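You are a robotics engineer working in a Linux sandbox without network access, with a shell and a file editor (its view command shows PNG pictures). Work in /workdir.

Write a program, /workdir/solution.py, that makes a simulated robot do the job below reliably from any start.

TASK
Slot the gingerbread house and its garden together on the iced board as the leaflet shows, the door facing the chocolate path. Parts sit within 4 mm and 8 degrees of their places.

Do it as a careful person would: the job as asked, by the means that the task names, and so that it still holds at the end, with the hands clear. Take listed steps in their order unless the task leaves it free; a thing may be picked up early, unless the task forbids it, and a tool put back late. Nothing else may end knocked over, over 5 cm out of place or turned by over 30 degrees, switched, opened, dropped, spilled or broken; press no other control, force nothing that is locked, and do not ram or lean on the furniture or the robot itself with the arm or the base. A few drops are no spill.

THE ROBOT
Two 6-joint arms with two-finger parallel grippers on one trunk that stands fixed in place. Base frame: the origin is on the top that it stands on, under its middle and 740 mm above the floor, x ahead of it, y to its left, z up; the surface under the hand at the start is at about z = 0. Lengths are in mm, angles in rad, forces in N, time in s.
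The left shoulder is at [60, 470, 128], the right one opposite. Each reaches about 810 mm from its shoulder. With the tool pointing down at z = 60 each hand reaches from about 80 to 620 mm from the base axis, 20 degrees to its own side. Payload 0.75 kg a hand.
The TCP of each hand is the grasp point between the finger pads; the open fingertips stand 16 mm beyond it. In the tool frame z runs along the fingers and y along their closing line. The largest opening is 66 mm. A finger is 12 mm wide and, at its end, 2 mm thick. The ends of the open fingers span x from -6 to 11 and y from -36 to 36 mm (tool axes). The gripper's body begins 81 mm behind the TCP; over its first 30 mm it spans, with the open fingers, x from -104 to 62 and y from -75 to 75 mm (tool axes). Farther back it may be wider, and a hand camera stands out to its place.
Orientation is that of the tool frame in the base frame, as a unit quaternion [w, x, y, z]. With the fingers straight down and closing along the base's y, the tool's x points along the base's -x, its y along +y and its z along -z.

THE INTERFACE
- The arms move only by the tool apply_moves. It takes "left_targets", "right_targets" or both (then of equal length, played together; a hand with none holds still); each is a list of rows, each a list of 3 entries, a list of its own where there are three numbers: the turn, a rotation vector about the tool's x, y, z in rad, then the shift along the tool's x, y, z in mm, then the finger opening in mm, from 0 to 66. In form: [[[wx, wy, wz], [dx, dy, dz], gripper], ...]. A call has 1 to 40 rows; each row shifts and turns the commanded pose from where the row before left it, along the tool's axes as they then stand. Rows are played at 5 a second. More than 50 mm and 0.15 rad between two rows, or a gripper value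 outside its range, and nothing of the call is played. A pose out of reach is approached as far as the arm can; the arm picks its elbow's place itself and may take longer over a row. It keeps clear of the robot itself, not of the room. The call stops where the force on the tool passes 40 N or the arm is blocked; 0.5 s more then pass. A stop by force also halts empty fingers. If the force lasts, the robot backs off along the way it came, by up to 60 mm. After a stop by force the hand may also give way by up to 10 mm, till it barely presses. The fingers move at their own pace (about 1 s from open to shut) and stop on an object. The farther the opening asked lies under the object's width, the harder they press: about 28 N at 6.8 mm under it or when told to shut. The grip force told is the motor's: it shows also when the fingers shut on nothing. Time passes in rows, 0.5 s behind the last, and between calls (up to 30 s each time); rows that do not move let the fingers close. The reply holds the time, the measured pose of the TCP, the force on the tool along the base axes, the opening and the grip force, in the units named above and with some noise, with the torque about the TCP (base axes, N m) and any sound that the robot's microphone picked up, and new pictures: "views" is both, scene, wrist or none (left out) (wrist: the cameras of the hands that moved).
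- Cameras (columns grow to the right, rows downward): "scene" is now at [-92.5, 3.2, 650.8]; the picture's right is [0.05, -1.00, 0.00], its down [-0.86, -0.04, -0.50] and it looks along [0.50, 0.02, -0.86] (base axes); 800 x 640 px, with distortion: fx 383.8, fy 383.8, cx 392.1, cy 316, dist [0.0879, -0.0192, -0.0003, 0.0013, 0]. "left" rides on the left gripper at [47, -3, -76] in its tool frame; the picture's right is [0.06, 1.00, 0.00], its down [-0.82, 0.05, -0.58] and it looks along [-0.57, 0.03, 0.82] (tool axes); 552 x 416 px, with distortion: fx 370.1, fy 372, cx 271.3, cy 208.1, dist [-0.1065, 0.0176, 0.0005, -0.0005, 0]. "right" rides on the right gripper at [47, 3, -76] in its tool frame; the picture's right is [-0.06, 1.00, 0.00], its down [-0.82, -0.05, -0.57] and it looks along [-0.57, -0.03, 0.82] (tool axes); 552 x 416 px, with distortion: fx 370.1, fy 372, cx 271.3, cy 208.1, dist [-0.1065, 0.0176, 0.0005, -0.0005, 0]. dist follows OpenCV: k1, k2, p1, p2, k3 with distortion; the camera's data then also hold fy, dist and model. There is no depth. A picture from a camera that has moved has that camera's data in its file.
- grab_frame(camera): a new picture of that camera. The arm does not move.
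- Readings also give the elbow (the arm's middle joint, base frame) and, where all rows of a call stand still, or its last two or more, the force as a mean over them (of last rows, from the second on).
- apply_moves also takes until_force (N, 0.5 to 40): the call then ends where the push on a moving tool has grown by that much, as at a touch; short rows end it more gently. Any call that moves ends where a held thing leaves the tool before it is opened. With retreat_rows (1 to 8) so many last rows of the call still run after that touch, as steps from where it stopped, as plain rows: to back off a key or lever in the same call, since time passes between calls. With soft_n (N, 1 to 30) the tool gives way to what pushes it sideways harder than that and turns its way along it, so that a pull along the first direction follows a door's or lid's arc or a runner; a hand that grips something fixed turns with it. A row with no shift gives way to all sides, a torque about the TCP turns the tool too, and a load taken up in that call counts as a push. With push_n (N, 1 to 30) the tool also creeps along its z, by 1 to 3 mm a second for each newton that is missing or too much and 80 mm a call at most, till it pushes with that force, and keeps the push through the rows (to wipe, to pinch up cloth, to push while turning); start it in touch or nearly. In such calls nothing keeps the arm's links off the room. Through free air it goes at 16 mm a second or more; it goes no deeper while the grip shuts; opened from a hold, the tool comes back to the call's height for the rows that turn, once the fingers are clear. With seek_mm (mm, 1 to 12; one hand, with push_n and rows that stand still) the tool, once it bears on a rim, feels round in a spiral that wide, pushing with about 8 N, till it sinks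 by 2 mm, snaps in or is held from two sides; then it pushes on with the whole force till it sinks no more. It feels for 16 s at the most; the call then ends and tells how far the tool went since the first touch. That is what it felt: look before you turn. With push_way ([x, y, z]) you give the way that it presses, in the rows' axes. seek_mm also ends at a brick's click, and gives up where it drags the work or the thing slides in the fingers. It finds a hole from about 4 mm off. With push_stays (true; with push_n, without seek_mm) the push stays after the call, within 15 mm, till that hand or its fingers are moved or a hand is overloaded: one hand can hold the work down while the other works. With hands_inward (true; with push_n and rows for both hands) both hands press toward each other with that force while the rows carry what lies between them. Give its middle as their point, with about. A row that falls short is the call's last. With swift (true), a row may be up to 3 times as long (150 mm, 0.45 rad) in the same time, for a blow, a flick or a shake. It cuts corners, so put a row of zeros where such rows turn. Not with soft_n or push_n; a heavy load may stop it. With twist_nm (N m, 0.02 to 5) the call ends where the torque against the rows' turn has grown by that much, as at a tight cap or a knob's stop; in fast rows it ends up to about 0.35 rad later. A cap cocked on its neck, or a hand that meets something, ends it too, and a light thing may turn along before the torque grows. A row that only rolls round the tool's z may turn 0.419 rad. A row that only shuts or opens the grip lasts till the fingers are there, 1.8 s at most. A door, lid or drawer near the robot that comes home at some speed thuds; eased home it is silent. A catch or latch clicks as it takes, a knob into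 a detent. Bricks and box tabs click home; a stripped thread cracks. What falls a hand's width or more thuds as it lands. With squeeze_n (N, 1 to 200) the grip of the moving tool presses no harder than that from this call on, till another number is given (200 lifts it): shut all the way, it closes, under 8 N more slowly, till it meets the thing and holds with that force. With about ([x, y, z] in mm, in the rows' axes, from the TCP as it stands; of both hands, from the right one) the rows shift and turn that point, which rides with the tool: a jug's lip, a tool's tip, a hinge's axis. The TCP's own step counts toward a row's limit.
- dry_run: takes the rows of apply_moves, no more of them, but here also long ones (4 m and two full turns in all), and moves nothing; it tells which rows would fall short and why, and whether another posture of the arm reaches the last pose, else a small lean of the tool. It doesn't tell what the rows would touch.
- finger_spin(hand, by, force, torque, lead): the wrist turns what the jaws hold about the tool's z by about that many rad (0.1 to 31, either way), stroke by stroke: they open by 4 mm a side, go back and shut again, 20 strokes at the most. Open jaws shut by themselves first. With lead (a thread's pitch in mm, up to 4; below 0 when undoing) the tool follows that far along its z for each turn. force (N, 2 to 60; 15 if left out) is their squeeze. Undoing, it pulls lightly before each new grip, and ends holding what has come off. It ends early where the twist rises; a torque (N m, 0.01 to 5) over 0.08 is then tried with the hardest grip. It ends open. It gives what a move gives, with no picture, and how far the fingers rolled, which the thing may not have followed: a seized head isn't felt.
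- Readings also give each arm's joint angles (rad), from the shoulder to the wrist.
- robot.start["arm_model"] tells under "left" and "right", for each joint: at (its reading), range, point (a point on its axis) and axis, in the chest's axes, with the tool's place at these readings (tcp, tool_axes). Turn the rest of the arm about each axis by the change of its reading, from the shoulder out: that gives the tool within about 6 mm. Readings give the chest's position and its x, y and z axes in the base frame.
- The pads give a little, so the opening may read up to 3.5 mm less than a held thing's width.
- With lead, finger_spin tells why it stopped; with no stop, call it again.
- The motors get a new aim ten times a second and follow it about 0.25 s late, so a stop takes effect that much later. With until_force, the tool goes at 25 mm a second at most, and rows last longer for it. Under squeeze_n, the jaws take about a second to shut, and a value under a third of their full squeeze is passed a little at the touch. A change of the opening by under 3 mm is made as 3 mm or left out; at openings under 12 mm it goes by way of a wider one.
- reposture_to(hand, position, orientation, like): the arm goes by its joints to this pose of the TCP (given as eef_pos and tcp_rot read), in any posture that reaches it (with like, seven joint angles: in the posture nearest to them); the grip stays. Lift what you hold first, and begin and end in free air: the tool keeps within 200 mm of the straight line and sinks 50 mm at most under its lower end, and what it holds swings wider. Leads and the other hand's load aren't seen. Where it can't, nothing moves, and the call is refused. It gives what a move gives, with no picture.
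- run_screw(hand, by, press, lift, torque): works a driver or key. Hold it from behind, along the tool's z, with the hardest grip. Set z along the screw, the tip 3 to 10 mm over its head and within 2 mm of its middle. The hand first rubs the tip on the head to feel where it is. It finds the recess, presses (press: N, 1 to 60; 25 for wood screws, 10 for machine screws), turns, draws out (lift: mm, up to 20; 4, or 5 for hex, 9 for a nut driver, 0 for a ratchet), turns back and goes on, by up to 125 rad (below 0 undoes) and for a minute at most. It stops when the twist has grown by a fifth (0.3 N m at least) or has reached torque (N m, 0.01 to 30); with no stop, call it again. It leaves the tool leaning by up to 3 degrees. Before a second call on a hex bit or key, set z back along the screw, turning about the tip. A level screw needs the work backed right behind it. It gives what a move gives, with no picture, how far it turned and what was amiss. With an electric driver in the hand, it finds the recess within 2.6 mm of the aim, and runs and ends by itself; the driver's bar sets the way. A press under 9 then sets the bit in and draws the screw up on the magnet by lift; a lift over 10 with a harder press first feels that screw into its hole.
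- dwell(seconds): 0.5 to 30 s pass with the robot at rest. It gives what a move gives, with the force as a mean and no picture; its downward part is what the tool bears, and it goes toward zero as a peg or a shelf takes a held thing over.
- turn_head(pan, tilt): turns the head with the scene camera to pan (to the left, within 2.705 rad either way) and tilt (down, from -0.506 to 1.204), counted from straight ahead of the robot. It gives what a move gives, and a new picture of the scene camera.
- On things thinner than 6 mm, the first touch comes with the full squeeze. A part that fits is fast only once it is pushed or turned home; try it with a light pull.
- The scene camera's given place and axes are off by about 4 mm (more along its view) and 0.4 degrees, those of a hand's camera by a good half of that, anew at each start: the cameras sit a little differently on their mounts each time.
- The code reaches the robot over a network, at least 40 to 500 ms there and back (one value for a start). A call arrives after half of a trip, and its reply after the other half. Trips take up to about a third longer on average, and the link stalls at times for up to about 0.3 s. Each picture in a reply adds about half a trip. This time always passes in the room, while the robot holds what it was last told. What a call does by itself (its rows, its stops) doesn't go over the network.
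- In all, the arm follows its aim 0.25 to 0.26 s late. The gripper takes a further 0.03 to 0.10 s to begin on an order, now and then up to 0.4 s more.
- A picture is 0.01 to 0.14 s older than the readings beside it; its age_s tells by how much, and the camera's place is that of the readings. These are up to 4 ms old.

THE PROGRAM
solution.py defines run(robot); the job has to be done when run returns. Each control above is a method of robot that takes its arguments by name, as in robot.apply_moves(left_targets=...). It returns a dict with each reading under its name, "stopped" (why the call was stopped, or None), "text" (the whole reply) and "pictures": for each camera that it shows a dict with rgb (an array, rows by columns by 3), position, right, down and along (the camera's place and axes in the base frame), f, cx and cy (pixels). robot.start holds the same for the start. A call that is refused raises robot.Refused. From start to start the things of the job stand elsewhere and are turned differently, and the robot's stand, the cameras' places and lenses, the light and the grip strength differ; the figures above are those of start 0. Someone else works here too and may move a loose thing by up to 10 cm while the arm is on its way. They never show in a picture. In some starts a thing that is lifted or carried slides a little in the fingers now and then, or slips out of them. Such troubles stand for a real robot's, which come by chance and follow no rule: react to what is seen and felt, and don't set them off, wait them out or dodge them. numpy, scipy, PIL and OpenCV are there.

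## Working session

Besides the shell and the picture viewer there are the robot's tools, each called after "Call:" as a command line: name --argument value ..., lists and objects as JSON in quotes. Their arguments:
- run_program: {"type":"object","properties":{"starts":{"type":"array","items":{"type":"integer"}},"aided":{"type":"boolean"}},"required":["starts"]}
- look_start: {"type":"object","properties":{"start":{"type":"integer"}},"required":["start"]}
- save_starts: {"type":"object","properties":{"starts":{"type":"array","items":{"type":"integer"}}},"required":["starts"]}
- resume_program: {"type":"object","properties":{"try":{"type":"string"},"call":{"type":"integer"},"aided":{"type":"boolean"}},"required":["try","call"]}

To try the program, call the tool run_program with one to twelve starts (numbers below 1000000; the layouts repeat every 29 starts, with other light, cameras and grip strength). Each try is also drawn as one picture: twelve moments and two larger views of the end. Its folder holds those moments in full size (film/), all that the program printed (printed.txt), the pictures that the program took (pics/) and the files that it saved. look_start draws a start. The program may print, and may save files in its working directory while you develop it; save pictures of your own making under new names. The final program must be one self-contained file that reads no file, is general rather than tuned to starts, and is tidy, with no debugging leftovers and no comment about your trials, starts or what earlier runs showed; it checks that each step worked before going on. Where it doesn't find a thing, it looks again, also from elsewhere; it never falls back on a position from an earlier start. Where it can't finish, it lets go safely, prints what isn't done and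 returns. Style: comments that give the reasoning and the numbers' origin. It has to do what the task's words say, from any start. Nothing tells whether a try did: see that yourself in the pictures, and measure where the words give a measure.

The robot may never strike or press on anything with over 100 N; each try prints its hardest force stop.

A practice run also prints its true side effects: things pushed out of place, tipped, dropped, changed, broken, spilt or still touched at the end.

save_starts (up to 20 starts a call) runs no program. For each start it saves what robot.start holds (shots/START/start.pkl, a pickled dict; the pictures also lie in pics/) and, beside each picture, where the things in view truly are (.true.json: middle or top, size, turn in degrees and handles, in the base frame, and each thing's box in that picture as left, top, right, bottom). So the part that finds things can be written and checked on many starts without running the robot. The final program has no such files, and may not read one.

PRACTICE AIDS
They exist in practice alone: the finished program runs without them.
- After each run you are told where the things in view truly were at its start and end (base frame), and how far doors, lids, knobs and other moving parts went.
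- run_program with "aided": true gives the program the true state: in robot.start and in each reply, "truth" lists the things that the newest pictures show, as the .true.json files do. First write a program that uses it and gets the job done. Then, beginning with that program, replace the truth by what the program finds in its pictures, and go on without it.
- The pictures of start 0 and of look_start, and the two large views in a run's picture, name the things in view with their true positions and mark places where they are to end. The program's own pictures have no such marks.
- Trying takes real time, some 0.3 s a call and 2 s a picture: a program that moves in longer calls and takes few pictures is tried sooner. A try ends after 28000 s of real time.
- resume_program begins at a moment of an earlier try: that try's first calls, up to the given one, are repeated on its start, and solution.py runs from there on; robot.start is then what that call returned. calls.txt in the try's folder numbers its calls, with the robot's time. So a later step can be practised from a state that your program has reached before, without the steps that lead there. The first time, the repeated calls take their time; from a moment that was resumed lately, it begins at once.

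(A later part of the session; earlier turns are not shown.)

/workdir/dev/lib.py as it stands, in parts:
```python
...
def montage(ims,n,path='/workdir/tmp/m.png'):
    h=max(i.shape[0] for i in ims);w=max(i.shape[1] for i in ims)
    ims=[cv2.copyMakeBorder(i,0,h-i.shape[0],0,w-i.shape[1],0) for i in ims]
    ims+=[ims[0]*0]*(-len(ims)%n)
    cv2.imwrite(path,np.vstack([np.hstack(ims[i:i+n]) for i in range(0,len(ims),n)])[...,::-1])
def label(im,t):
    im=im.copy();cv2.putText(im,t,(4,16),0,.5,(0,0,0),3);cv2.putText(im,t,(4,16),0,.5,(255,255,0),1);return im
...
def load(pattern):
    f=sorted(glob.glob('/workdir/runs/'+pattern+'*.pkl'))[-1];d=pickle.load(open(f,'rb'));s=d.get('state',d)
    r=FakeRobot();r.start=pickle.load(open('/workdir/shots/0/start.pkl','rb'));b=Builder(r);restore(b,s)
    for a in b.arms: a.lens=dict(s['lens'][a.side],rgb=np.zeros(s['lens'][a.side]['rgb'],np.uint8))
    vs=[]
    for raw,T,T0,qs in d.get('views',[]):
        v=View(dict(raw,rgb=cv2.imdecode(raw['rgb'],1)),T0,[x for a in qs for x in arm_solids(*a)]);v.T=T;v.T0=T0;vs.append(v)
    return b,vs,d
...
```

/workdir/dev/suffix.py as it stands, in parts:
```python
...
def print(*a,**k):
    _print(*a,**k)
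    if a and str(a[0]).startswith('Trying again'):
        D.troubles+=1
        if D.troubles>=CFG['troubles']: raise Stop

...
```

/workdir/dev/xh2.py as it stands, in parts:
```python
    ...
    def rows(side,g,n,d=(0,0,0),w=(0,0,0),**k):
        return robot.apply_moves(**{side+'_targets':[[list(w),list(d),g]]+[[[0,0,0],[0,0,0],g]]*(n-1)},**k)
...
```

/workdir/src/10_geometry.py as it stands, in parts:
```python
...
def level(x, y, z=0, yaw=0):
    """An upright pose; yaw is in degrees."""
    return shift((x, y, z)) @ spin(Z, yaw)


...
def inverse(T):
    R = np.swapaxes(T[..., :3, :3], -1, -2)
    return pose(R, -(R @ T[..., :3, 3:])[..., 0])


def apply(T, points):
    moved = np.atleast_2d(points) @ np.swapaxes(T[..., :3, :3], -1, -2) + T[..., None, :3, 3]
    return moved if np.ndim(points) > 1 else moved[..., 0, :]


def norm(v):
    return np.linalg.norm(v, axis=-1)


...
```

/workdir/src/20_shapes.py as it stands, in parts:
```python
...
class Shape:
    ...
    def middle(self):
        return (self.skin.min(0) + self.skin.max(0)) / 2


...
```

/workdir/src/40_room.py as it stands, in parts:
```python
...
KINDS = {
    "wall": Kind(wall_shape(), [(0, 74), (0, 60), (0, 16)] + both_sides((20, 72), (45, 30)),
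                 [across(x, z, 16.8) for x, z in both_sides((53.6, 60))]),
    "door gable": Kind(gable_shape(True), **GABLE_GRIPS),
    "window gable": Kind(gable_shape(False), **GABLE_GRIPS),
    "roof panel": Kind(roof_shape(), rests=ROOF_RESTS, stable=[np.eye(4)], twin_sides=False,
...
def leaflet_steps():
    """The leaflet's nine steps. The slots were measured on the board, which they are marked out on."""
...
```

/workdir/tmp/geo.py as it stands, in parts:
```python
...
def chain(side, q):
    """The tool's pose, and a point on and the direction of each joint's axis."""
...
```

Call:
run_program --starts '[211,212,213,214,215,216,217,218]'

```text
start 211: the program ran to its end; ended at 2474 s after 1696 calls; force stops 0; side effects: none; picture: runs/104_start211/film.png
truly, at the start (base frame, mm): iced house board middle [276.0, 38.0, 13.0], turned -5.0 degrees; gingerbread side wall middle [323.0, 375.0, 54.0], turned -88.0 degrees; door gable middle [373.0, 377.0, 67.0], turned -88.0 degrees; gingerbread roof panel middle [265.0, -325.0, 32.0], turned 0.0 degrees; biscuit tree middle [428.0, 259.0, 56.0], turned -88.0 degrees; biscuit fence middle [415.0, -197.0, 33.0], turned -90.0 degrees; lollipop middle [310.0, -169.0, 45.0], turned -90.0 degrees; gingerbread side wall middle [273.0, 373.0, 54.0], turned -88.0 degrees; window gable middle [423.0, 379.0, 67.0], turned -88.0 degrees; gingerbread roof panel middle [394.0, -343.0, 32.0], turned 2.0 degrees; biscuit tree middle [378.0, 257.0, 56.0], turned -88.0 degrees; biscuit fence middle [365.0, -197.0, 33.0], turned -90.0 degrees; lollipop middle [489.0, -209.0, 5.0], turned -38.0 degrees; gingerbread chimney middle [272.0, -159.0, 41.0], turned -102.0 degrees; gingerbread man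 middle [328.0, 255.0, 54.0], turned -88.0 degrees; biscuit snowman middle [278.0, 253.0, 54.0], turned -88.0 degrees
truly, at the end (base frame, mm): iced house board middle [276.0, 38.0, 13.0], turned -5.0 degrees; gingerbread side wall middle [235.0, 77.0, 60.0], turned -96.0 degrees; door gable middle [276.0, 33.0, 85.0], turned 174.0 degrees; gingerbread roof panel middle [234.0, 78.0, 127.0], turned 174.0 degrees; biscuit tree middle [397.0, 86.0, 62.0], turned -5.0 degrees; biscuit fence middle [168.0, -53.0, 39.0], turned -5.0 degrees; lollipop middle [304.0, -41.0, 51.0], turned -5.0 degrees; gingerbread side wall middle [324.0, 68.0, 60.0], turned 84.0 degrees; window gable middle [284.0, 112.0, 85.0], turned -6.0 degrees; gingerbread roof panel middle [326.0, 69.0, 127.0], turned -6.0 degrees; biscuit tree middle [167.0, 108.0, 62.0], turned 175.0 degrees; biscuit fence middle [364.0, -71.0, 39.0], turned -5.0 degrees; lollipop middle [233.0, -34.0, 51.0], turned -7.0 degrees; gingerbread chimney middle [280.0, 73.0, 165.0], turned -6.0 degrees; gingerbread man middle [160.0, 3.0, 60.0], turned -5.0 degrees; biscuit snowman middle [383.0, -18.0, 60.0], turned -6.0 degrees
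The house and its garden are built.

start 212: the program ran to its end; ended at 3940 s after 2266 calls; force stops 0; side effects: none; picture: runs/104_start212/film.png
truly, at the start (base frame, mm): iced house board middle [329.0, 41.0, 13.0], turned -94.0 degrees; gingerbread side wall middle [324.0, 395.0, 54.0], turned -83.0 degrees; door gable middle [373.0, 401.0, 67.0], turned -83.0 degrees; gingerbread roof panel middle [265.0, -325.0, 32.0], turned 0.0 degrees; biscuit tree middle [437.0, 287.0, 56.0], turned -83.0 degrees; biscuit fence middle [415.0, -197.0, 33.0], turned -90.0 degrees; lollipop middle [461.0, -252.0, 5.0], turned 3.0 degrees; gingerbread side wall middle [274.0, 389.0, 54.0], turned -83.0 degrees; window gable middle [423.0, 407.0, 67.0], turned -83.0 degrees; gingerbread roof panel middle [401.0, -369.0, 32.0], turned -23.0 degrees; biscuit tree middle [387.0, 282.0, 56.0], turned -83.0 degrees; biscuit fence middle [365.0, -197.0, 33.0], turned -90.0 degrees; lollipop middle [324.0, -131.0, 5.0], turned 106.0 degrees; gingerbread chimney middle [459.0, -171.0, 23.0], turned -94.0 degrees; gingerbread man middle [337.0, 276.0, 54.0], turned -83.0 degrees; biscuit snowman middle [288.0, 270.0, 54.0], turned -83.0 degrees
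truly, at the end (base frame, mm): iced house board middle [329.0, 41.0, 13.0], turned -94.0 degrees; gingerbread side wall middle [362.0, -6.0, 60.0], turned 177.0 degrees; door gable middle [325.0, 42.0, 85.0], turned 87.0 degrees; gingerbread roof panel middle [362.0, -7.0, 127.0], turned -93.0 degrees; biscuit tree middle [397.0, 153.0, 62.0], turned -94.0 degrees; biscuit fence middle [236.0, 146.0, 39.0], turned -94.0 degrees; lollipop middle [253.0, 10.0, 51.0], turned 87.0 degrees; gingerbread side wall middle [367.0, 84.0, 60.0], turned 177.0 degrees; window gable middle [404.0, 37.0, 85.0], turned -93.0 degrees; gingerbread roof panel middle [368.0, 86.0, 127.0], turned 87.0 degrees; biscuit tree middle [382.0, -79.0, 62.0], turned -94.0 degrees; biscuit fence middle [224.0, -51.0, 39.0], turned -94.0 degrees; lollipop middle [257.0, 82.0, 51.0], turned 83.0 degrees; gingerbread chimney middle [365.0, 39.0, 165.0], turned 87.0 degrees; gingerbread man middle [292.0, 157.0, 60.0], turned -93.0 degrees; biscuit snowman middle [278.0, -67.0, 60.0], turned 87.0 degrees
The house and its garden are built.

start 213: the program ran to its end; ended at 3005 s after 2012 calls; force stops 0; side effects: none; picture: runs/104_start213/film.png
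truly, at the start (base frame, mm): iced house board middle [303.0, 45.0, 13.0], turned -92.0 degrees; gingerbread side wall middle [260.0, 411.0, 54.0], turned -88.0 degrees; door gable middle [310.0, 412.0, 67.0], turned -88.0 degrees; gingerbread roof panel middle [223.0, -383.0, 32.0], turned 13.0 degrees; biscuit tree middle [363.0, 294.0, 56.0], turned -88.0 degrees; biscuit fence middle [340.0, -225.0, 33.0], turned -77.0 degrees; lollipop middle [269.0, -121.0, 5.0], turned 93.0 degrees; gingerbread side wall middle [210.0, 409.0, 54.0], turned -88.0 degrees; window gable middle [360.0, 414.0, 67.0], turned -88.0 degrees; gingerbread roof panel middle [340.0, -356.0, 32.0], turned 13.0 degrees; biscuit tree middle [313.0, 292.0, 56.0], turned -88.0 degrees; biscuit fence middle [291.0, -236.0, 33.0], turned -77.0 degrees; lollipop middle [244.0, -273.0, 45.0], turned -77.0 degrees; gingerbread chimney middle [386.0, -207.0, 23.0], turned 123.0 degrees; gingerbread man middle [263.0, 291.0, 54.0], turned -88.0 degrees; biscuit snowman middle [213.0, 289.0, 54.0], turned -88.0 degrees
truly, at the end (base frame, mm): iced house board middle [303.0, 45.0, 13.0], turned -92.0 degrees; gingerbread side wall middle [339.0, 90.0, 60.0], turned 178.0 degrees; door gable middle [299.0, 46.0, 85.0], turned 88.0 degrees; gingerbread roof panel middle [337.0, -1.0, 127.0], turned -92.0 degrees; biscuit tree middle [359.0, -73.0, 62.0], turned -92.0 degrees; biscuit fence middle [207.0, 147.0, 39.0], turned -92.0 degrees; lollipop middle [229.0, 15.0, 51.0], turned 87.0 degrees; gingerbread side wall middle [337.0, 0.0, 60.0], turned 178.0 degrees; window gable middle [378.0, 44.0, 85.0], turned 88.0 degrees; gingerbread roof panel middle [339.0, 91.0, 127.0], turned 88.0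 degrees; biscuit tree middle [367.0, 160.0, 62.0], turned 89.0 degrees; biscuit fence middle [200.0, -49.0, 39.0], turned -92.0 degrees; lollipop middle [229.0, 87.0, 51.0], turned 89.0 degrees; gingerbread chimney middle [337.0, 45.0, 165.0], turned 88.0 degrees; gingerbread man middle [262.0, 158.0, 60.0], turned -92.0 degrees; biscuit snowman middle [255.0, -65.0, 60.0], turned 88.0 degrees
The house and its garden are built.

start 214: the program ran to its end; ended at 3054 s after 1949 calls; force stops 0; side effects: none; picture: runs/104_start214/film.png
truly, at the start (base frame, mm): iced house board middle [320.0, 45.0, 13.0], turned -86.0 degrees; gingerbread side wall middle [299.0, 396.0, 54.0], turned -86.0 degrees; door gable middle [349.0, 399.0, 67.0], turned -86.0 degrees; gingerbread roof panel middle [265.0, -325.0, 32.0], turned 0.0 degrees; biscuit tree middle [407.0, 282.0, 56.0], turned -86.0 degrees; biscuit fence middle [415.0, -197.0, 33.0], turned -90.0 degrees; lollipop middle [284.0, -133.0, 5.0], turned 106.0 degrees; gingerbread side wall middle [249.0, 392.0, 54.0], turned -86.0 degrees; window gable middle [399.0, 402.0, 67.0], turned -86.0 degrees; gingerbread roof panel middle [385.0, -325.0, 32.0], turned 0.0 degrees; biscuit tree middle [357.0, 279.0, 56.0], turned -86.0 degrees; biscuit fence middle [365.0, -197.0, 33.0], turned -90.0 degrees; lollipop middle [467.0, -259.0, 5.0], turned 6.0 degrees; gingerbread chimney middle [489.0, -132.0, 19.0], turned -138.0 degrees; gingerbread man middle [307.0, 276.0, 54.0], turned -86.0 degrees; biscuit snowman middle [257.0, 273.0, 54.0], turned -86.0 degrees
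truly, at the end (base frame, mm): iced house board middle [320.0, 45.0, 13.0], turned -86.0 degrees; gingerbread side wall middle [359.0, 2.0, 60.0], turned -176.0 degrees; door gable middle [316.0, 44.0, 85.0], turned 94.0 degrees; gingerbread roof panel middle [360.0, 0.0, 127.0], turned -86.0 degrees; biscuit tree middle [388.0, -67.0, 62.0], turned -86.0 degrees; biscuit fence middle [214.0, 136.0, 39.0], turned -87.0 degrees; lollipop middle [244.0, 73.0, 51.0], turned 97.0 degrees; gingerbread side wall middle [352.0, 92.0, 60.0], turned -176.0 degrees; window gable middle [395.0, 50.0, 85.0], turned 94.0 degrees; gingerbread roof panel middle [352.0, 93.0, 127.0], turned 94.0 degrees; biscuit tree middle [373.0, 165.0, 62.0], turned 93.0 degrees; biscuit fence middle [227.0, -60.0, 39.0], turned -86.0 degrees; lollipop middle [248.0, 4.0, 51.0], turned 91.0 degrees; gingerbread chimney middle [357.0, 47.0, 165.0], turned 94.0 degrees; gingerbread man middle [269.0, 154.0, 60.0], turned -86.0 degrees; biscuit snowman middle [282.0, -70.0, 60.0], turned -86.0 degrees
The house and its garden are built.

start 215: the program ran to its end; ended at 2974 s after 2038 calls; force stops 0; side effects: none; picture: runs/104_start215/film.png
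truly, at the start (base frame, mm): iced house board middle [356.0, 29.0, 13.0], turned -90.0 degrees; gingerbread side wall middle [298.0, 386.0, 54.0], turned -86.0 degrees; door gable middle [348.0, 389.0, 67.0], turned -86.0 degrees; gingerbread roof panel middle [264.0, -323.0, 32.0], turned 0.0 degrees; biscuit tree middle [406.0, 273.0, 56.0], turned -86.0 degrees; biscuit fence middle [413.0, -194.0, 33.0], turned -90.0 degrees; lollipop middle [308.0, -166.0, 45.0], turned -90.0 degrees; gingerbread side wall middle [248.0, 382.0, 54.0], turned -86.0 degrees; window gable middle [398.0, 392.0, 67.0], turned -86.0 degrees; gingerbread roof panel middle [422.0, -320.0, 32.0], turned 176.0 degrees; biscuit tree middle [356.0, 269.0, 56.0], turned -86.0 degrees; biscuit fence middle [363.0, -194.0, 33.0], turned -90.0 degrees; lollipop middle [491.0, -146.0, 5.0], turned -20.0 degrees; gingerbread chimney middle [243.0, -193.0, 41.0], turned -90.0 degrees; gingerbread man middle [306.0, 266.0, 54.0], turned -86.0 degrees; biscuit snowman middle [256.0, 263.0, 54.0], turned -86.0 degrees
truly, at the end (base frame, mm): iced house board middle [356.0, 29.0, 13.0], turned -90.0 degrees; gingerbread side wall middle [392.0, -16.0, 60.0], turned -179.0 degrees; door gable middle [352.0, 29.0, 85.0], turned 91.0 degrees; gingerbread roof panel middle [393.0, -17.0, 127.0], turned -89.0 degrees; biscuit tree middle [415.0, 146.0, 62.0], turned -90.0 degrees; biscuit fence middle [256.0, 127.0, 39.0], turned -90.0 degrees; lollipop middle [280.0, 64.0, 51.0], turned -89.0 degrees; gingerbread side wall middle [391.0, 74.0, 60.0], turned -179.0 degrees; window gable middle [431.0, 30.0, 85.0], turned -89.0 degrees; gingerbread roof panel middle [391.0, 76.0, 127.0], turned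 91.0 degrees; biscuit tree middle [417.0, -87.0, 62.0], turned -90.0 degrees; biscuit fence middle [257.0, -70.0, 39.0], turned -89.0 degrees; lollipop middle [282.0, -8.0, 51.0], turned -91.0 degrees; gingerbread chimney middle [391.0, 29.0, 165.0], turned -89.0 degrees; gingerbread man middle [310.0, 140.0, 60.0], turned -90.0 degrees; biscuit snowman middle [312.0, -83.0, 60.0], turned 91.0 degrees
The house and its garden are built.

start 216: the program ran to its end; ended at 2926 s after 1911 calls; force stops 0; side effects: none; picture: runs/104_start216/film.png
truly, at the start (base frame, mm): iced house board middle [319.0, 39.0, 13.0], turned -87.0 degrees; gingerbread side wall middle [312.0, 409.0, 54.0], turned -91.0 degrees; door gable middle [362.0, 409.0, 67.0], turned -91.0 degrees; gingerbread roof panel middle [265.0, -325.0, 32.0], turned 0.0 degrees; biscuit tree middle [410.0, 288.0, 56.0], turned -91.0 degrees; biscuit fence middle [415.0, -197.0, 33.0], turned -90.0 degrees; lollipop middle [310.0, -169.0, 45.0], turned -90.0 degrees; gingerbread side wall middle [262.0, 410.0, 54.0], turned -91.0 degrees; window gable middle [412.0, 408.0, 67.0], turned -91.0 degrees; gingerbread roof panel middle [385.0, -325.0, 32.0], turned 0.0 degrees; biscuit tree middle [360.0, 289.0, 56.0], turned -91.0 degrees; biscuit fence middle [365.0, -197.0, 33.0], turned -90.0 degrees; lollipop middle [310.0, -222.0, 45.0], turned -90.0 degrees; gingerbread chimney middle [265.0, -154.0, 41.0], turned -23.0 degrees; gingerbread man middle [310.0, 290.0, 54.0], turned -91.0 degrees; biscuit snowman middle [260.0, 290.0, 54.0], turned -91.0 degrees
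truly, at the end (base frame, mm): iced house board middle [319.0, 39.0, 13.0], turned -87.0 degrees; gingerbread side wall middle [356.0, -5.0, 60.0], turned -177.0 degrees; door gable middle [314.0, 38.0, 85.0], turned 93.0 degrees; gingerbread roof panel middle [356.0, -6.0, 127.0], turned -87.0 degrees; biscuit tree middle [384.0, -75.0, 62.0], turned -87.0 degrees; biscuit fence middle [224.0, -65.0, 39.0], turned -87.0 degrees; lollipop middle [242.0, 71.0, 51.0], turned -87.0 degrees; gingerbread side wall middle [352.0, 85.0, 60.0], turned -177.0 degrees; window gable middle [394.0, 42.0, 85.0], turned -87.0 degrees; gingerbread roof panel middle [352.0, 87.0, 127.0], turned 93.0 degrees; biscuit tree middle [373.0, 158.0, 62.0], turned 93.0 degrees; biscuit fence middle [214.0, 132.0, 39.0], turned -87.0 degrees; lollipop middle [246.0, -1.0, 51.0], turned -91.0 degrees; gingerbread chimney middle [353.0, 40.0, 165.0], turned 93.0 degrees; gingerbread man middle [268.0, 148.0, 60.0], turned -87.0 degrees; biscuit snowman middle [279.0, -76.0, 60.0], turned 92.0 degrees
The house and its garden are built.

start 217: the program ran to its end; ended at 2886 s after 1834 calls; force stops 0; side effects: none; picture: runs/104_start217/film.png
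truly, at the start (base frame, mm): iced house board middle [272.0, 21.0, 13.0], turned 177.0 degrees; gingerbread side wall middle [335.0, 363.0, 54.0], turned -99.0 degrees; door gable middle [384.0, 355.0, 67.0], turned -99.0 degrees; gingerbread roof panel middle [274.0, -381.0, 32.0], turned 17.0 degrees; biscuit tree middle [414.0, 229.0, 56.0], turned -99.0 degrees; biscuit fence middle [381.0, -216.0, 33.0], turned -73.0 degrees; lollipop middle [273.0, -219.0, 45.0], turned -73.0 degrees; gingerbread side wall middle [285.0, 371.0, 54.0], turned -99.0 degrees; window gable middle [433.0, 347.0, 67.0], turned -99.0 degrees; gingerbread roof panel middle [389.0, -347.0, 32.0], turned 17.0 degrees; biscuit tree middle [365.0, 237.0, 56.0], turned -99.0 degrees; biscuit fence middle [333.0, -230.0, 33.0], turned -73.0 degrees; lollipop middle [288.0, -270.0, 45.0], turned -73.0 degrees; gingerbread chimney middle [239.0, -237.0, 41.0], turned 11.0 degrees; gingerbread man middle [316.0, 245.0, 54.0], turned -99.0 degrees; biscuit snowman middle [266.0, 252.0, 54.0], turned -99.0 degrees
truly, at the end (base frame, mm): iced house board middle [272.0, 21.0, 13.0], turned 177.0 degrees; gingerbread side wall middle [225.0, -11.0, 60.0], turned -93.0 degrees; door gable middle [272.0, 27.0, 85.0], turned 176.0 degrees; gingerbread roof panel middle [223.0, -10.0, 127.0], turned 176.0 degrees; biscuit tree middle [385.0, -45.0, 62.0], turned -4.0 degrees; biscuit fence middle [376.0, 115.0, 39.0], turned -3.0 degrees; lollipop middle [241.0, 98.0, 51.0], turned 179.0 degrees; gingerbread side wall middle [315.0, -16.0, 60.0], turned 86.0 degrees; window gable middle [267.0, -54.0, 85.0], turned -3.0 degrees; gingerbread roof panel middle [316.0, -16.0, 127.0], turned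 -4.0 degrees; biscuit tree middle [153.0, -31.0, 62.0], turned -3.0 degrees; biscuit fence middle [180.0, 127.0, 39.0], turned 176.0 degrees; lollipop middle [313.0, 94.0, 51.0], turned 179.0 degrees; gingerbread chimney middle [270.0, -13.0, 165.0], turned -4.0 degrees; gingerbread man middle [387.0, 59.0, 60.0], turned 177.0 degrees; biscuit snowman middle [163.0, 73.0, 60.0], turned -3.0 degrees
The house and its garden are built.

start 218: the program ran to its end; ended at 3577 s after 1899 calls; force stops 0; side effects: none; picture: runs/104_start218/film.png
truly, at the start (base frame, mm): iced house board middle [315.0, 57.0, 13.0], turned 178.0 degrees; gingerbread side wall middle [306.0, 392.0, 54.0], turned -93.0 degrees; door gable middle [356.0, 390.0, 67.0], turned -93.0 degrees; gingerbread roof panel middle [265.0, -325.0, 32.0], turned 0.0 degrees; biscuit tree middle [399.0, 267.0, 56.0], turned -93.0 degrees; biscuit fence middle [415.0, -197.0, 33.0], turned -90.0 degrees; lollipop middle [411.0, -124.0, 5.0], turned 84.0 degrees; gingerbread side wall middle [256.0, 395.0, 54.0], turned -93.0 degrees; window gable middle [405.0, 387.0, 67.0], turned -93.0 degrees; gingerbread roof panel middle [403.0, -330.0, 32.0], turned -33.0 degrees; biscuit tree middle [349.0, 270.0, 56.0], turned -93.0 degrees; biscuit fence middle [365.0, -197.0, 33.0], turned -90.0 degrees; lollipop middle [474.0, -191.0, 9.0], turned 130.0 degrees; gingerbread chimney middle [247.0, -113.0, 19.0], turned 138.0 degrees; gingerbread man middle [299.0, 273.0, 54.0], turned -93.0 degrees; biscuit snowman middle [249.0, 275.0, 54.0], turned -93.0 degrees
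truly, at the end (base frame, mm): iced house board middle [315.0, 57.0, 13.0], turned 178.0 degrees; gingerbread side wall middle [268.0, 24.0, 60.0], turned -92.0 degrees; door gable middle [315.0, 62.0, 85.0], turned 177.0 degrees; gingerbread roof panel middle [266.0, 25.0, 127.0], turned 177.0 degrees; biscuit tree middle [428.0, -8.0, 62.0], turned -2.0 degrees; biscuit fence middle [221.0, 161.0, 39.0], turned -2.0 degrees; lollipop middle [282.0, 133.0, 51.0], turned -2.0 degrees; gingerbread side wall middle [358.0, 20.0, 60.0], turned 88.0 degrees; window gable middle [311.0, -17.0, 85.0], turned 177.0 degrees; gingerbread roof panel middle [359.0, 21.0, 127.0], turned -3.0 degrees; biscuit tree middle [196.0, 2.0, 62.0], turned 177.0 degrees; biscuit fence middle [416.0, 153.0, 39.0], turned 178.0 degrees; lollipop middle [354.0, 130.0, 51.0], turned -2.0 degrees; gingerbread chimney middle [313.0, 23.0, 165.0], turned 177.0 degrees; gingerbread man middle [428.0, 97.0, 60.0], turned 177.0 degrees; biscuit snowman middle [205.0, 106.0, 60.0], turned 178.0 degrees
The house and its garden are built.
```

```bash
cd /workdir; cmp solution.py tmp/sol_104.py && echo same; ls runs/104_start211 runs/104_start211/film; for d in runs/104*; do echo "$d: $(cat $d/printed.txt | tr '\n' ' ')"; done; ls runs | tail -10
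```

```text
same
runs/104_start211:
calls.txt
film
film.png
pics
printed.txt
solution.py

runs/104_start211/film:
00_0s.png
01_79s.png
02_178s.png
03_371s.png
04_644s.png
05_869s.png
06_1136s.png
07_1435s.png
08_1851s.png
09_2082s.png
10_2359s.png
11_2474s.png
runs/104_start211: The house and its garden are built. 
runs/104_start212: The house and its garden are built. 
runs/104_start213: The house and its garden are built. 
runs/104_start214: The house and its garden are built. 
runs/104_start215: The house and its garden are built. 
runs/104_start216: The house and its garden are built. 
runs/104_start217: The house and its garden are built. 
runs/104_start218: The house and its garden are built. 
103_start35
103_start37
104_start211
104_start212
104_start213
104_start214
104_start215
104_start216
104_start217
104_start218
```

View /workdir/runs/104_start212/film.png

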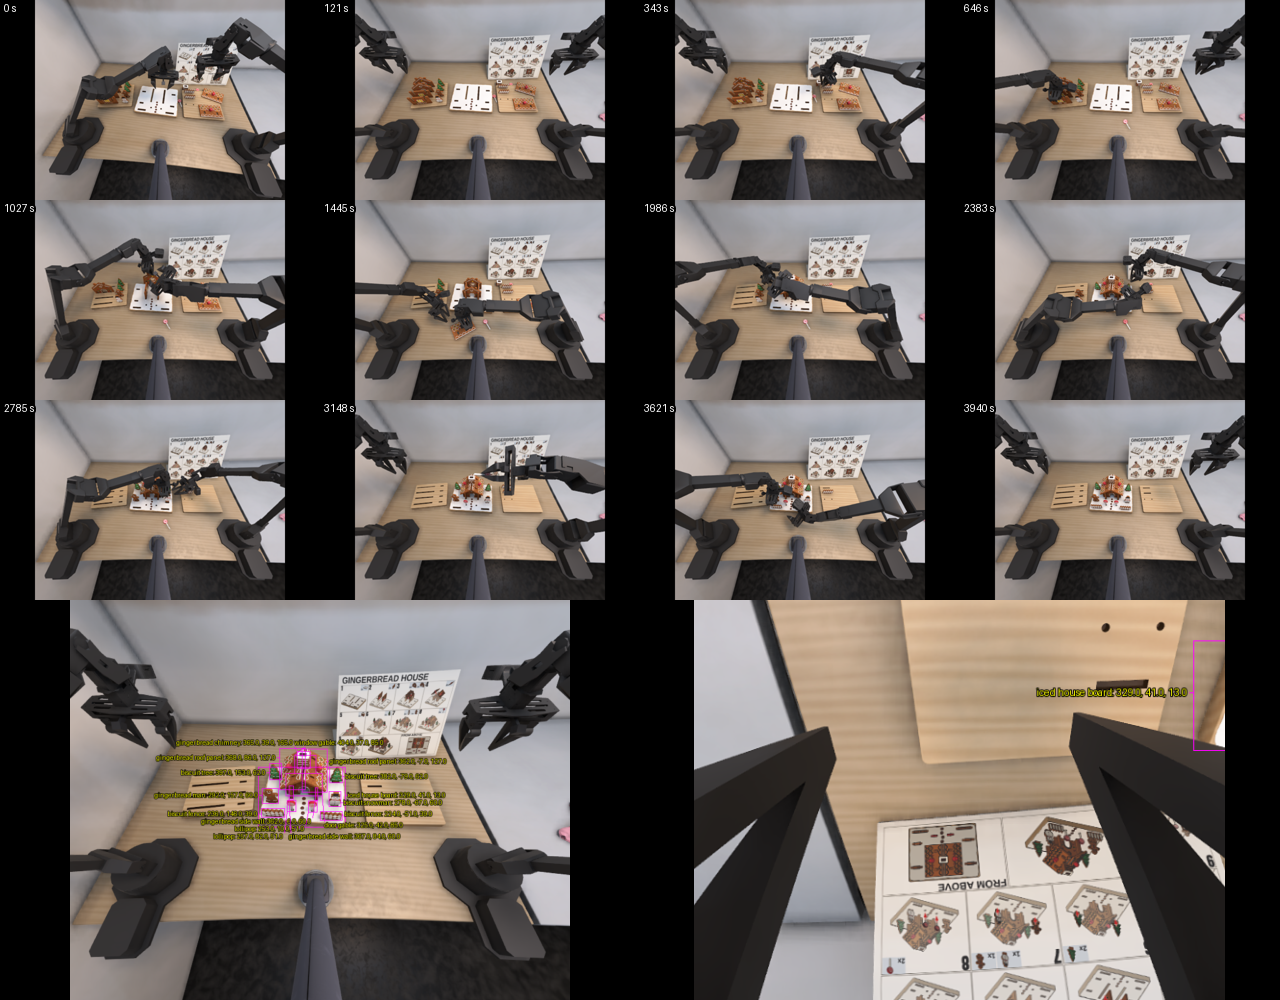

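```bash
cd /workdir && cat > tmp/chk.py <<'EOF'
from lib import *
# order of the reply: board, wall, door, roof, tree, fence, lolli, wall, window, roof, tree, fence, lolli, chimney, man, snowman
NAMES=['board','wall','door gable','roof panel','tree','fence','lollipop','wall','window gable','roof panel','tree','fence','lollipop','chimney','man','snowman']
for line in open(sys.argv[1]):
    n,rest=line.split(':');rows=[list(map(float,r.split())) for r in rest.split(';')]
    B=level(*rows[0][:2],0,rows[0][3]);out=[]
    for pl in itertools.chain(*leaflet_steps()):
        G=B@pl.T;m=apply(G,KINDS[pl.name].shape.middle());yaw=np.degrees(np.arctan2(G[1,0],G[0,0]))
        r=min((r for r,k in zip(rows,NAMES) if k==pl.name),key=lambda r:norm(r[:3]-m));per=360 if pl.name=='roof panel' else 180
        out.append((norm(r[:3]-m),abs((r[3]-yaw+per/2)%per-per/2),pl.name))
    a=max(out);b=max(out,key=lambda o:o[1]);print(n,len(rows)-1,'parts; worst %.1f mm (%s), %.0f deg (%s)'%(a[0],a[2],b[1],b[2]))
EOF
cat > tmp/end104.txt <<'EOF'
211: 276 38 13 -5;235 77 60 -96;276 33 85 174;234 78 127 174;397 86 62 -5;168 -53 39 -5;304 -41 51 -5;324 68 60 84;284 112 85 -6;326 69 127 -6;167 108 62 175;364 -71 39 -5;233 -34 51 -7;280 73 165 -6;160 3 60 -5;383 -18 60 -6
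212: 329 41 13 -94;362 -6 60 177;325 42 85 87;362 -7 127 -93;397 153 62 -94;236 146 39 -94;253 10 51 87;367 84 60 177;404 37 85 -93;368 86 127 87;382 -79 62 -94;224 -51 39 -94;257 82 51 83;365 39 165 87;292 157 60 -93;278 -67 60 87
213: 303 45 13 -92;339 90 60 178;299 46 85 88;337 -1 127 -92;359 -73 62 -92;207 147 39 -92;229 15 51 87;337 0 60 178;378 44 85 88;339 91 127 88;367 160 62 89;200 -49 39 -92;229 87 51 89;337 45 165 88;262 158 60 -92;255 -65 60 88
214: 320 45 13 -86;359 2 60 -176;316 44 85 94;360 0 127 -86;388 -67 62 -86;214 136 39 -87;244 73 51 97;352 92 60 -176;395 50 85 94;352 93 127 94;373 165 62 93;227 -60 39 -86;248 4 51 91;357 47 165 94;269 154 60 -86;282 -70 60 -86
215: 356 29 13 -90;392 -16 60 -179;352 29 85 91;393 -17 127 -89;415 146 62 -90;256 127 39 -90;280 64 51 -89;391 74 60 -179;431 30 85 -89;391 76 127 91;417 -87 62 -90;257 -70 39 -89;282 -8 51 -91;391 29 165 -89;310 140 60 -90;312 -83 60 91
216: 319 39 13 -87;356 -5 60 -177;314 38 85 93;356 -6 127 -87;384 -75 62 -87;224 -65 39 -87;242 71 51 -87;352 85 60 -177;394 42 85 -87;352 87 127 93;373 158 62 93;214 132 39 -87;246 -1 51 -91;353 40 165 93;268 148 60 -87;279 -76 60 92
217: 272 21 13 177;225 -11 60 -93;272 27 85 176;223 -10 127 176;385 -45 62 -4;376 115 39 -3;241 98 51 179;315 -16 60 86;267 -54 85 -3;316 -16 127 -4;153 -31 62 -3;180 127 39 176;313 94 51 179;270 -13 165 -4;387 59 60 177;163 73 60 -3
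218: 315 57 13 178;268 24 60 -92;315 62 85 177;266 25 127 177;428 -8 62 -2;221 161 39 -2;282 133 51 -2;358 20 60 88;311 -17 85 177;359 21 127 -3;196 2 62 177;416 153 39 178;354 130 51 -2;313 23 165 177;428 97 60 177;205 106 60 178
EOF
./py tmp/chk.py tmp/end104.txt
cat > tmp/ends.py <<'EOF'
from lib import *
ims=[]
for d in sorted(glob.glob('/workdir/runs/%s_*'%sys.argv[1])):
    im=cv2.imread(sorted(glob.glob(d+'/film/11*'))[0])[...,::-1];h,w=im.shape[:2]
    ims.append(label(cv2.resize(im[int(.22*h):int(.66*h),int(.26*w):int(.70*w)],(480,384),interpolation=cv2.INTER_CUBIC),d[-3:]))
montage(ims,4)
EOF
./py tmp/ends.py 104
```

```text
211 15 parts; worst 1.8 mm (lollipop), 2 deg (lollipop)
212 15 parts; worst 2.0 mm (fence), 3 deg (lollipop)
213 15 parts; worst 4.1 mm (lollipop), 1 deg (tree)
214 15 parts; worst 3.0 mm (lollipop), 3 deg (lollipop)
215 15 parts; worst 2.0 mm (roof panel), 1 deg (lollipop)
216 15 parts; worst 1.7 mm (tree), 4 deg (lollipop)
217 15 parts; worst 1.9 mm (tree), 2 deg (lollipop)
218 15 parts; worst 2.1 mm (roof panel), 1 deg (door gable)
```

View /workdir/tmp/m.png

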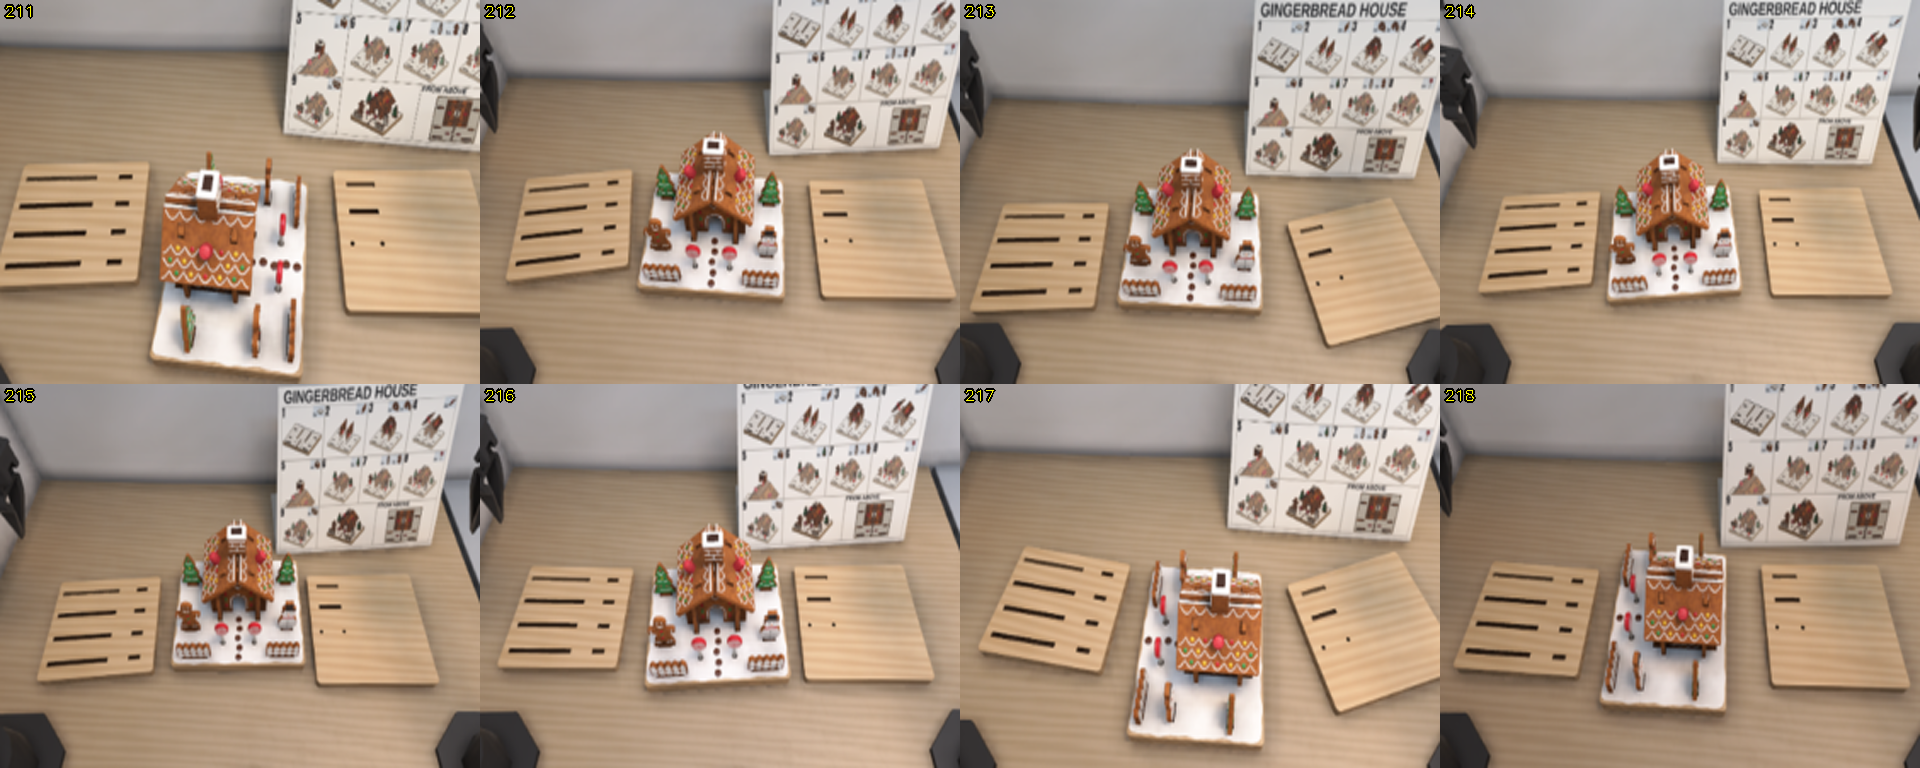

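```bash
cd /workdir && cat > tmp/b.py <<'EOF'
from lib import *
import collections
res={}
for d in sorted(glob.glob('/workdir/runs/*_start*')):
    fs=sorted(glob.glob(d+'/dbg/*.pkl'))
    if len(fs)<40: continue
    seen={}
    for f in fs[-25::3]+fs[-1:]:
        try: tr=pickle.load(open(f,'rb'))['truth']
        except Exception: continue
        if not tr: continue
        b=[t for t in tr if 'iced' in t['name']]
        if not b: continue
        B=level(*b[0]['centre'][:2],0,b[0]['yaw'])
        for t in tr:
            if 'lolli' in t['name'] and 49.5<t['centre'][2]<52:
                c=apply(inverse(B),np.array(t['centre'],float));e=c[:2]-(36*np.sign(c[0]),-75)
                if norm(e)<7: seen[np.sign(c[0])]=(t['tilt'],e.round(1),round(norm(e),1),round((t['yaw']-b[0]['yaw']+90)%180-90))
    for k,v in seen.items(): res[d[14:],k]=v
print(len(res),sorted(collections.Counter(round(v[0]) for v in res.values()).items()))
for k,v in sorted(res.items(),key=lambda x:-x[1][0])[:16]: print(k[0],*v)
# 213: the board's pose from the thirteen other parts
NAMES=['board','wall','door gable','roof panel','tree','fence','lollipop','wall','window gable','roof panel','tree','fence','lollipop','chimney','man','snowman']
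line=[l for l in open('tmp/end104.txt') if l.startswith('213')][0];rows=np.array([list(map(float,r.split())) for r in line.split(':')[1].split(';')])
best=[]
for dx,dy,da in itertools.product(*3*[np.linspace(-.5,.5,11)]):
    B=level(rows[0,0]+dx,rows[0,1]+dy,0,rows[0,3]+da);E={}
    for i,pl in enumerate(itertools.chain(*leaflet_steps())):
        m=apply(B@pl.T,KINDS[pl.name].shape.middle());E[pl.name,i]=min(norm((r[:3]-m)[:2]) for r,k in zip(rows,NAMES) if k==pl.name)
    best.append((sum(e*e for k,e in E.items() if k[0] in('tree','fence','man','snowman','wall')),dx,dy,da,[round(e,1) for k,e in E.items() if k[0]=='lollipop']))
print(min(best))
EOF
./py tmp/b.py; grep -n "def lollipop_shape" -A12 src/20_shapes.py
```

```text
20 [(0, 15), (5, 4), (6, 1)]
058_start0 6 [-3.  1.] 3.2 1
058_start0 5 [3. 0.] 3.0 0
103_start19 5 [ 2.4 -1.5] 2.9 0
103_start20 5 [ 3. -1.] 3.2 2
103_start37 5 [0.2 2.6] 2.6 2
053_start21 0 [ 0.7 -0.4] 0.8 2
053_start21 0 [ 0.7 -0.7] 0.9 -1
058_start14 0 [-1.  -1.3] 1.6 -2
058_start14 0 [-1.1 -0. ] 1.1 1
058_start3 0 [-0.1  0. ] 0.1 0
058_start3 0 [-0.6 -0.2] 0.6 3
103_start16 0 [-0.  0.] 0.0 1
103_start16 0 [-0.  0.] 0.0 2
103_start18 0 [-0.  -1.3] 1.3 3
103_start18 0 [0.1 0.2] 0.2 1
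103_start19 0 [-0.9  0.2] 0.9 -1
(np.float64(3.651611549430303), np.float64(0.20000000000000007), np.float64(0.5), np.float64(0.10000000000000009), [np.float64(3.1), np.float64(3.6)])
256:def lollipop_shape():
257-    """The disc is bevelled down to the white swirl on its faces, which is too fine to show at a slant."""
258-    shape = Shape().plate(circle(0, 58, 15, 28), -3.2, 3.2, RED)
259-    for y, arm in itertools.product((-4.6, 4.6), (58, 178, 298)):
260-        swirl = [arc(0, 58, r, arm - 30 * (r - 8), 0, 1)[0] for r in np.arange(6, 12.1, 0.5)]
261-        shape.icing(np.multiply(swirl, (-np.sign(y), 1)), 0.8, [y], least=0.55)
262-    shape.block((-13, -4.5, 45), (13, 4.5, 71), [circle(0, 58, 13)]).block((-3.25, -3.25, 0), (3.25, 3.25, 44))
263-    shape.skin = np.vstack([shape.skin, grid([-2.3, 2.3], [-2.3, 2.3], np.arange(7, 43, 7))])
264-    round_foot = rot(Z, np.arange(16) * np.pi / 8) @ X
265-    shape.rim(3.25 * round_foot, -Z, round_foot, EITHER)
266-    return shape.icing([(0, 0), (0, 42)], 3.25, [0], EITHER)
267-
268-
```

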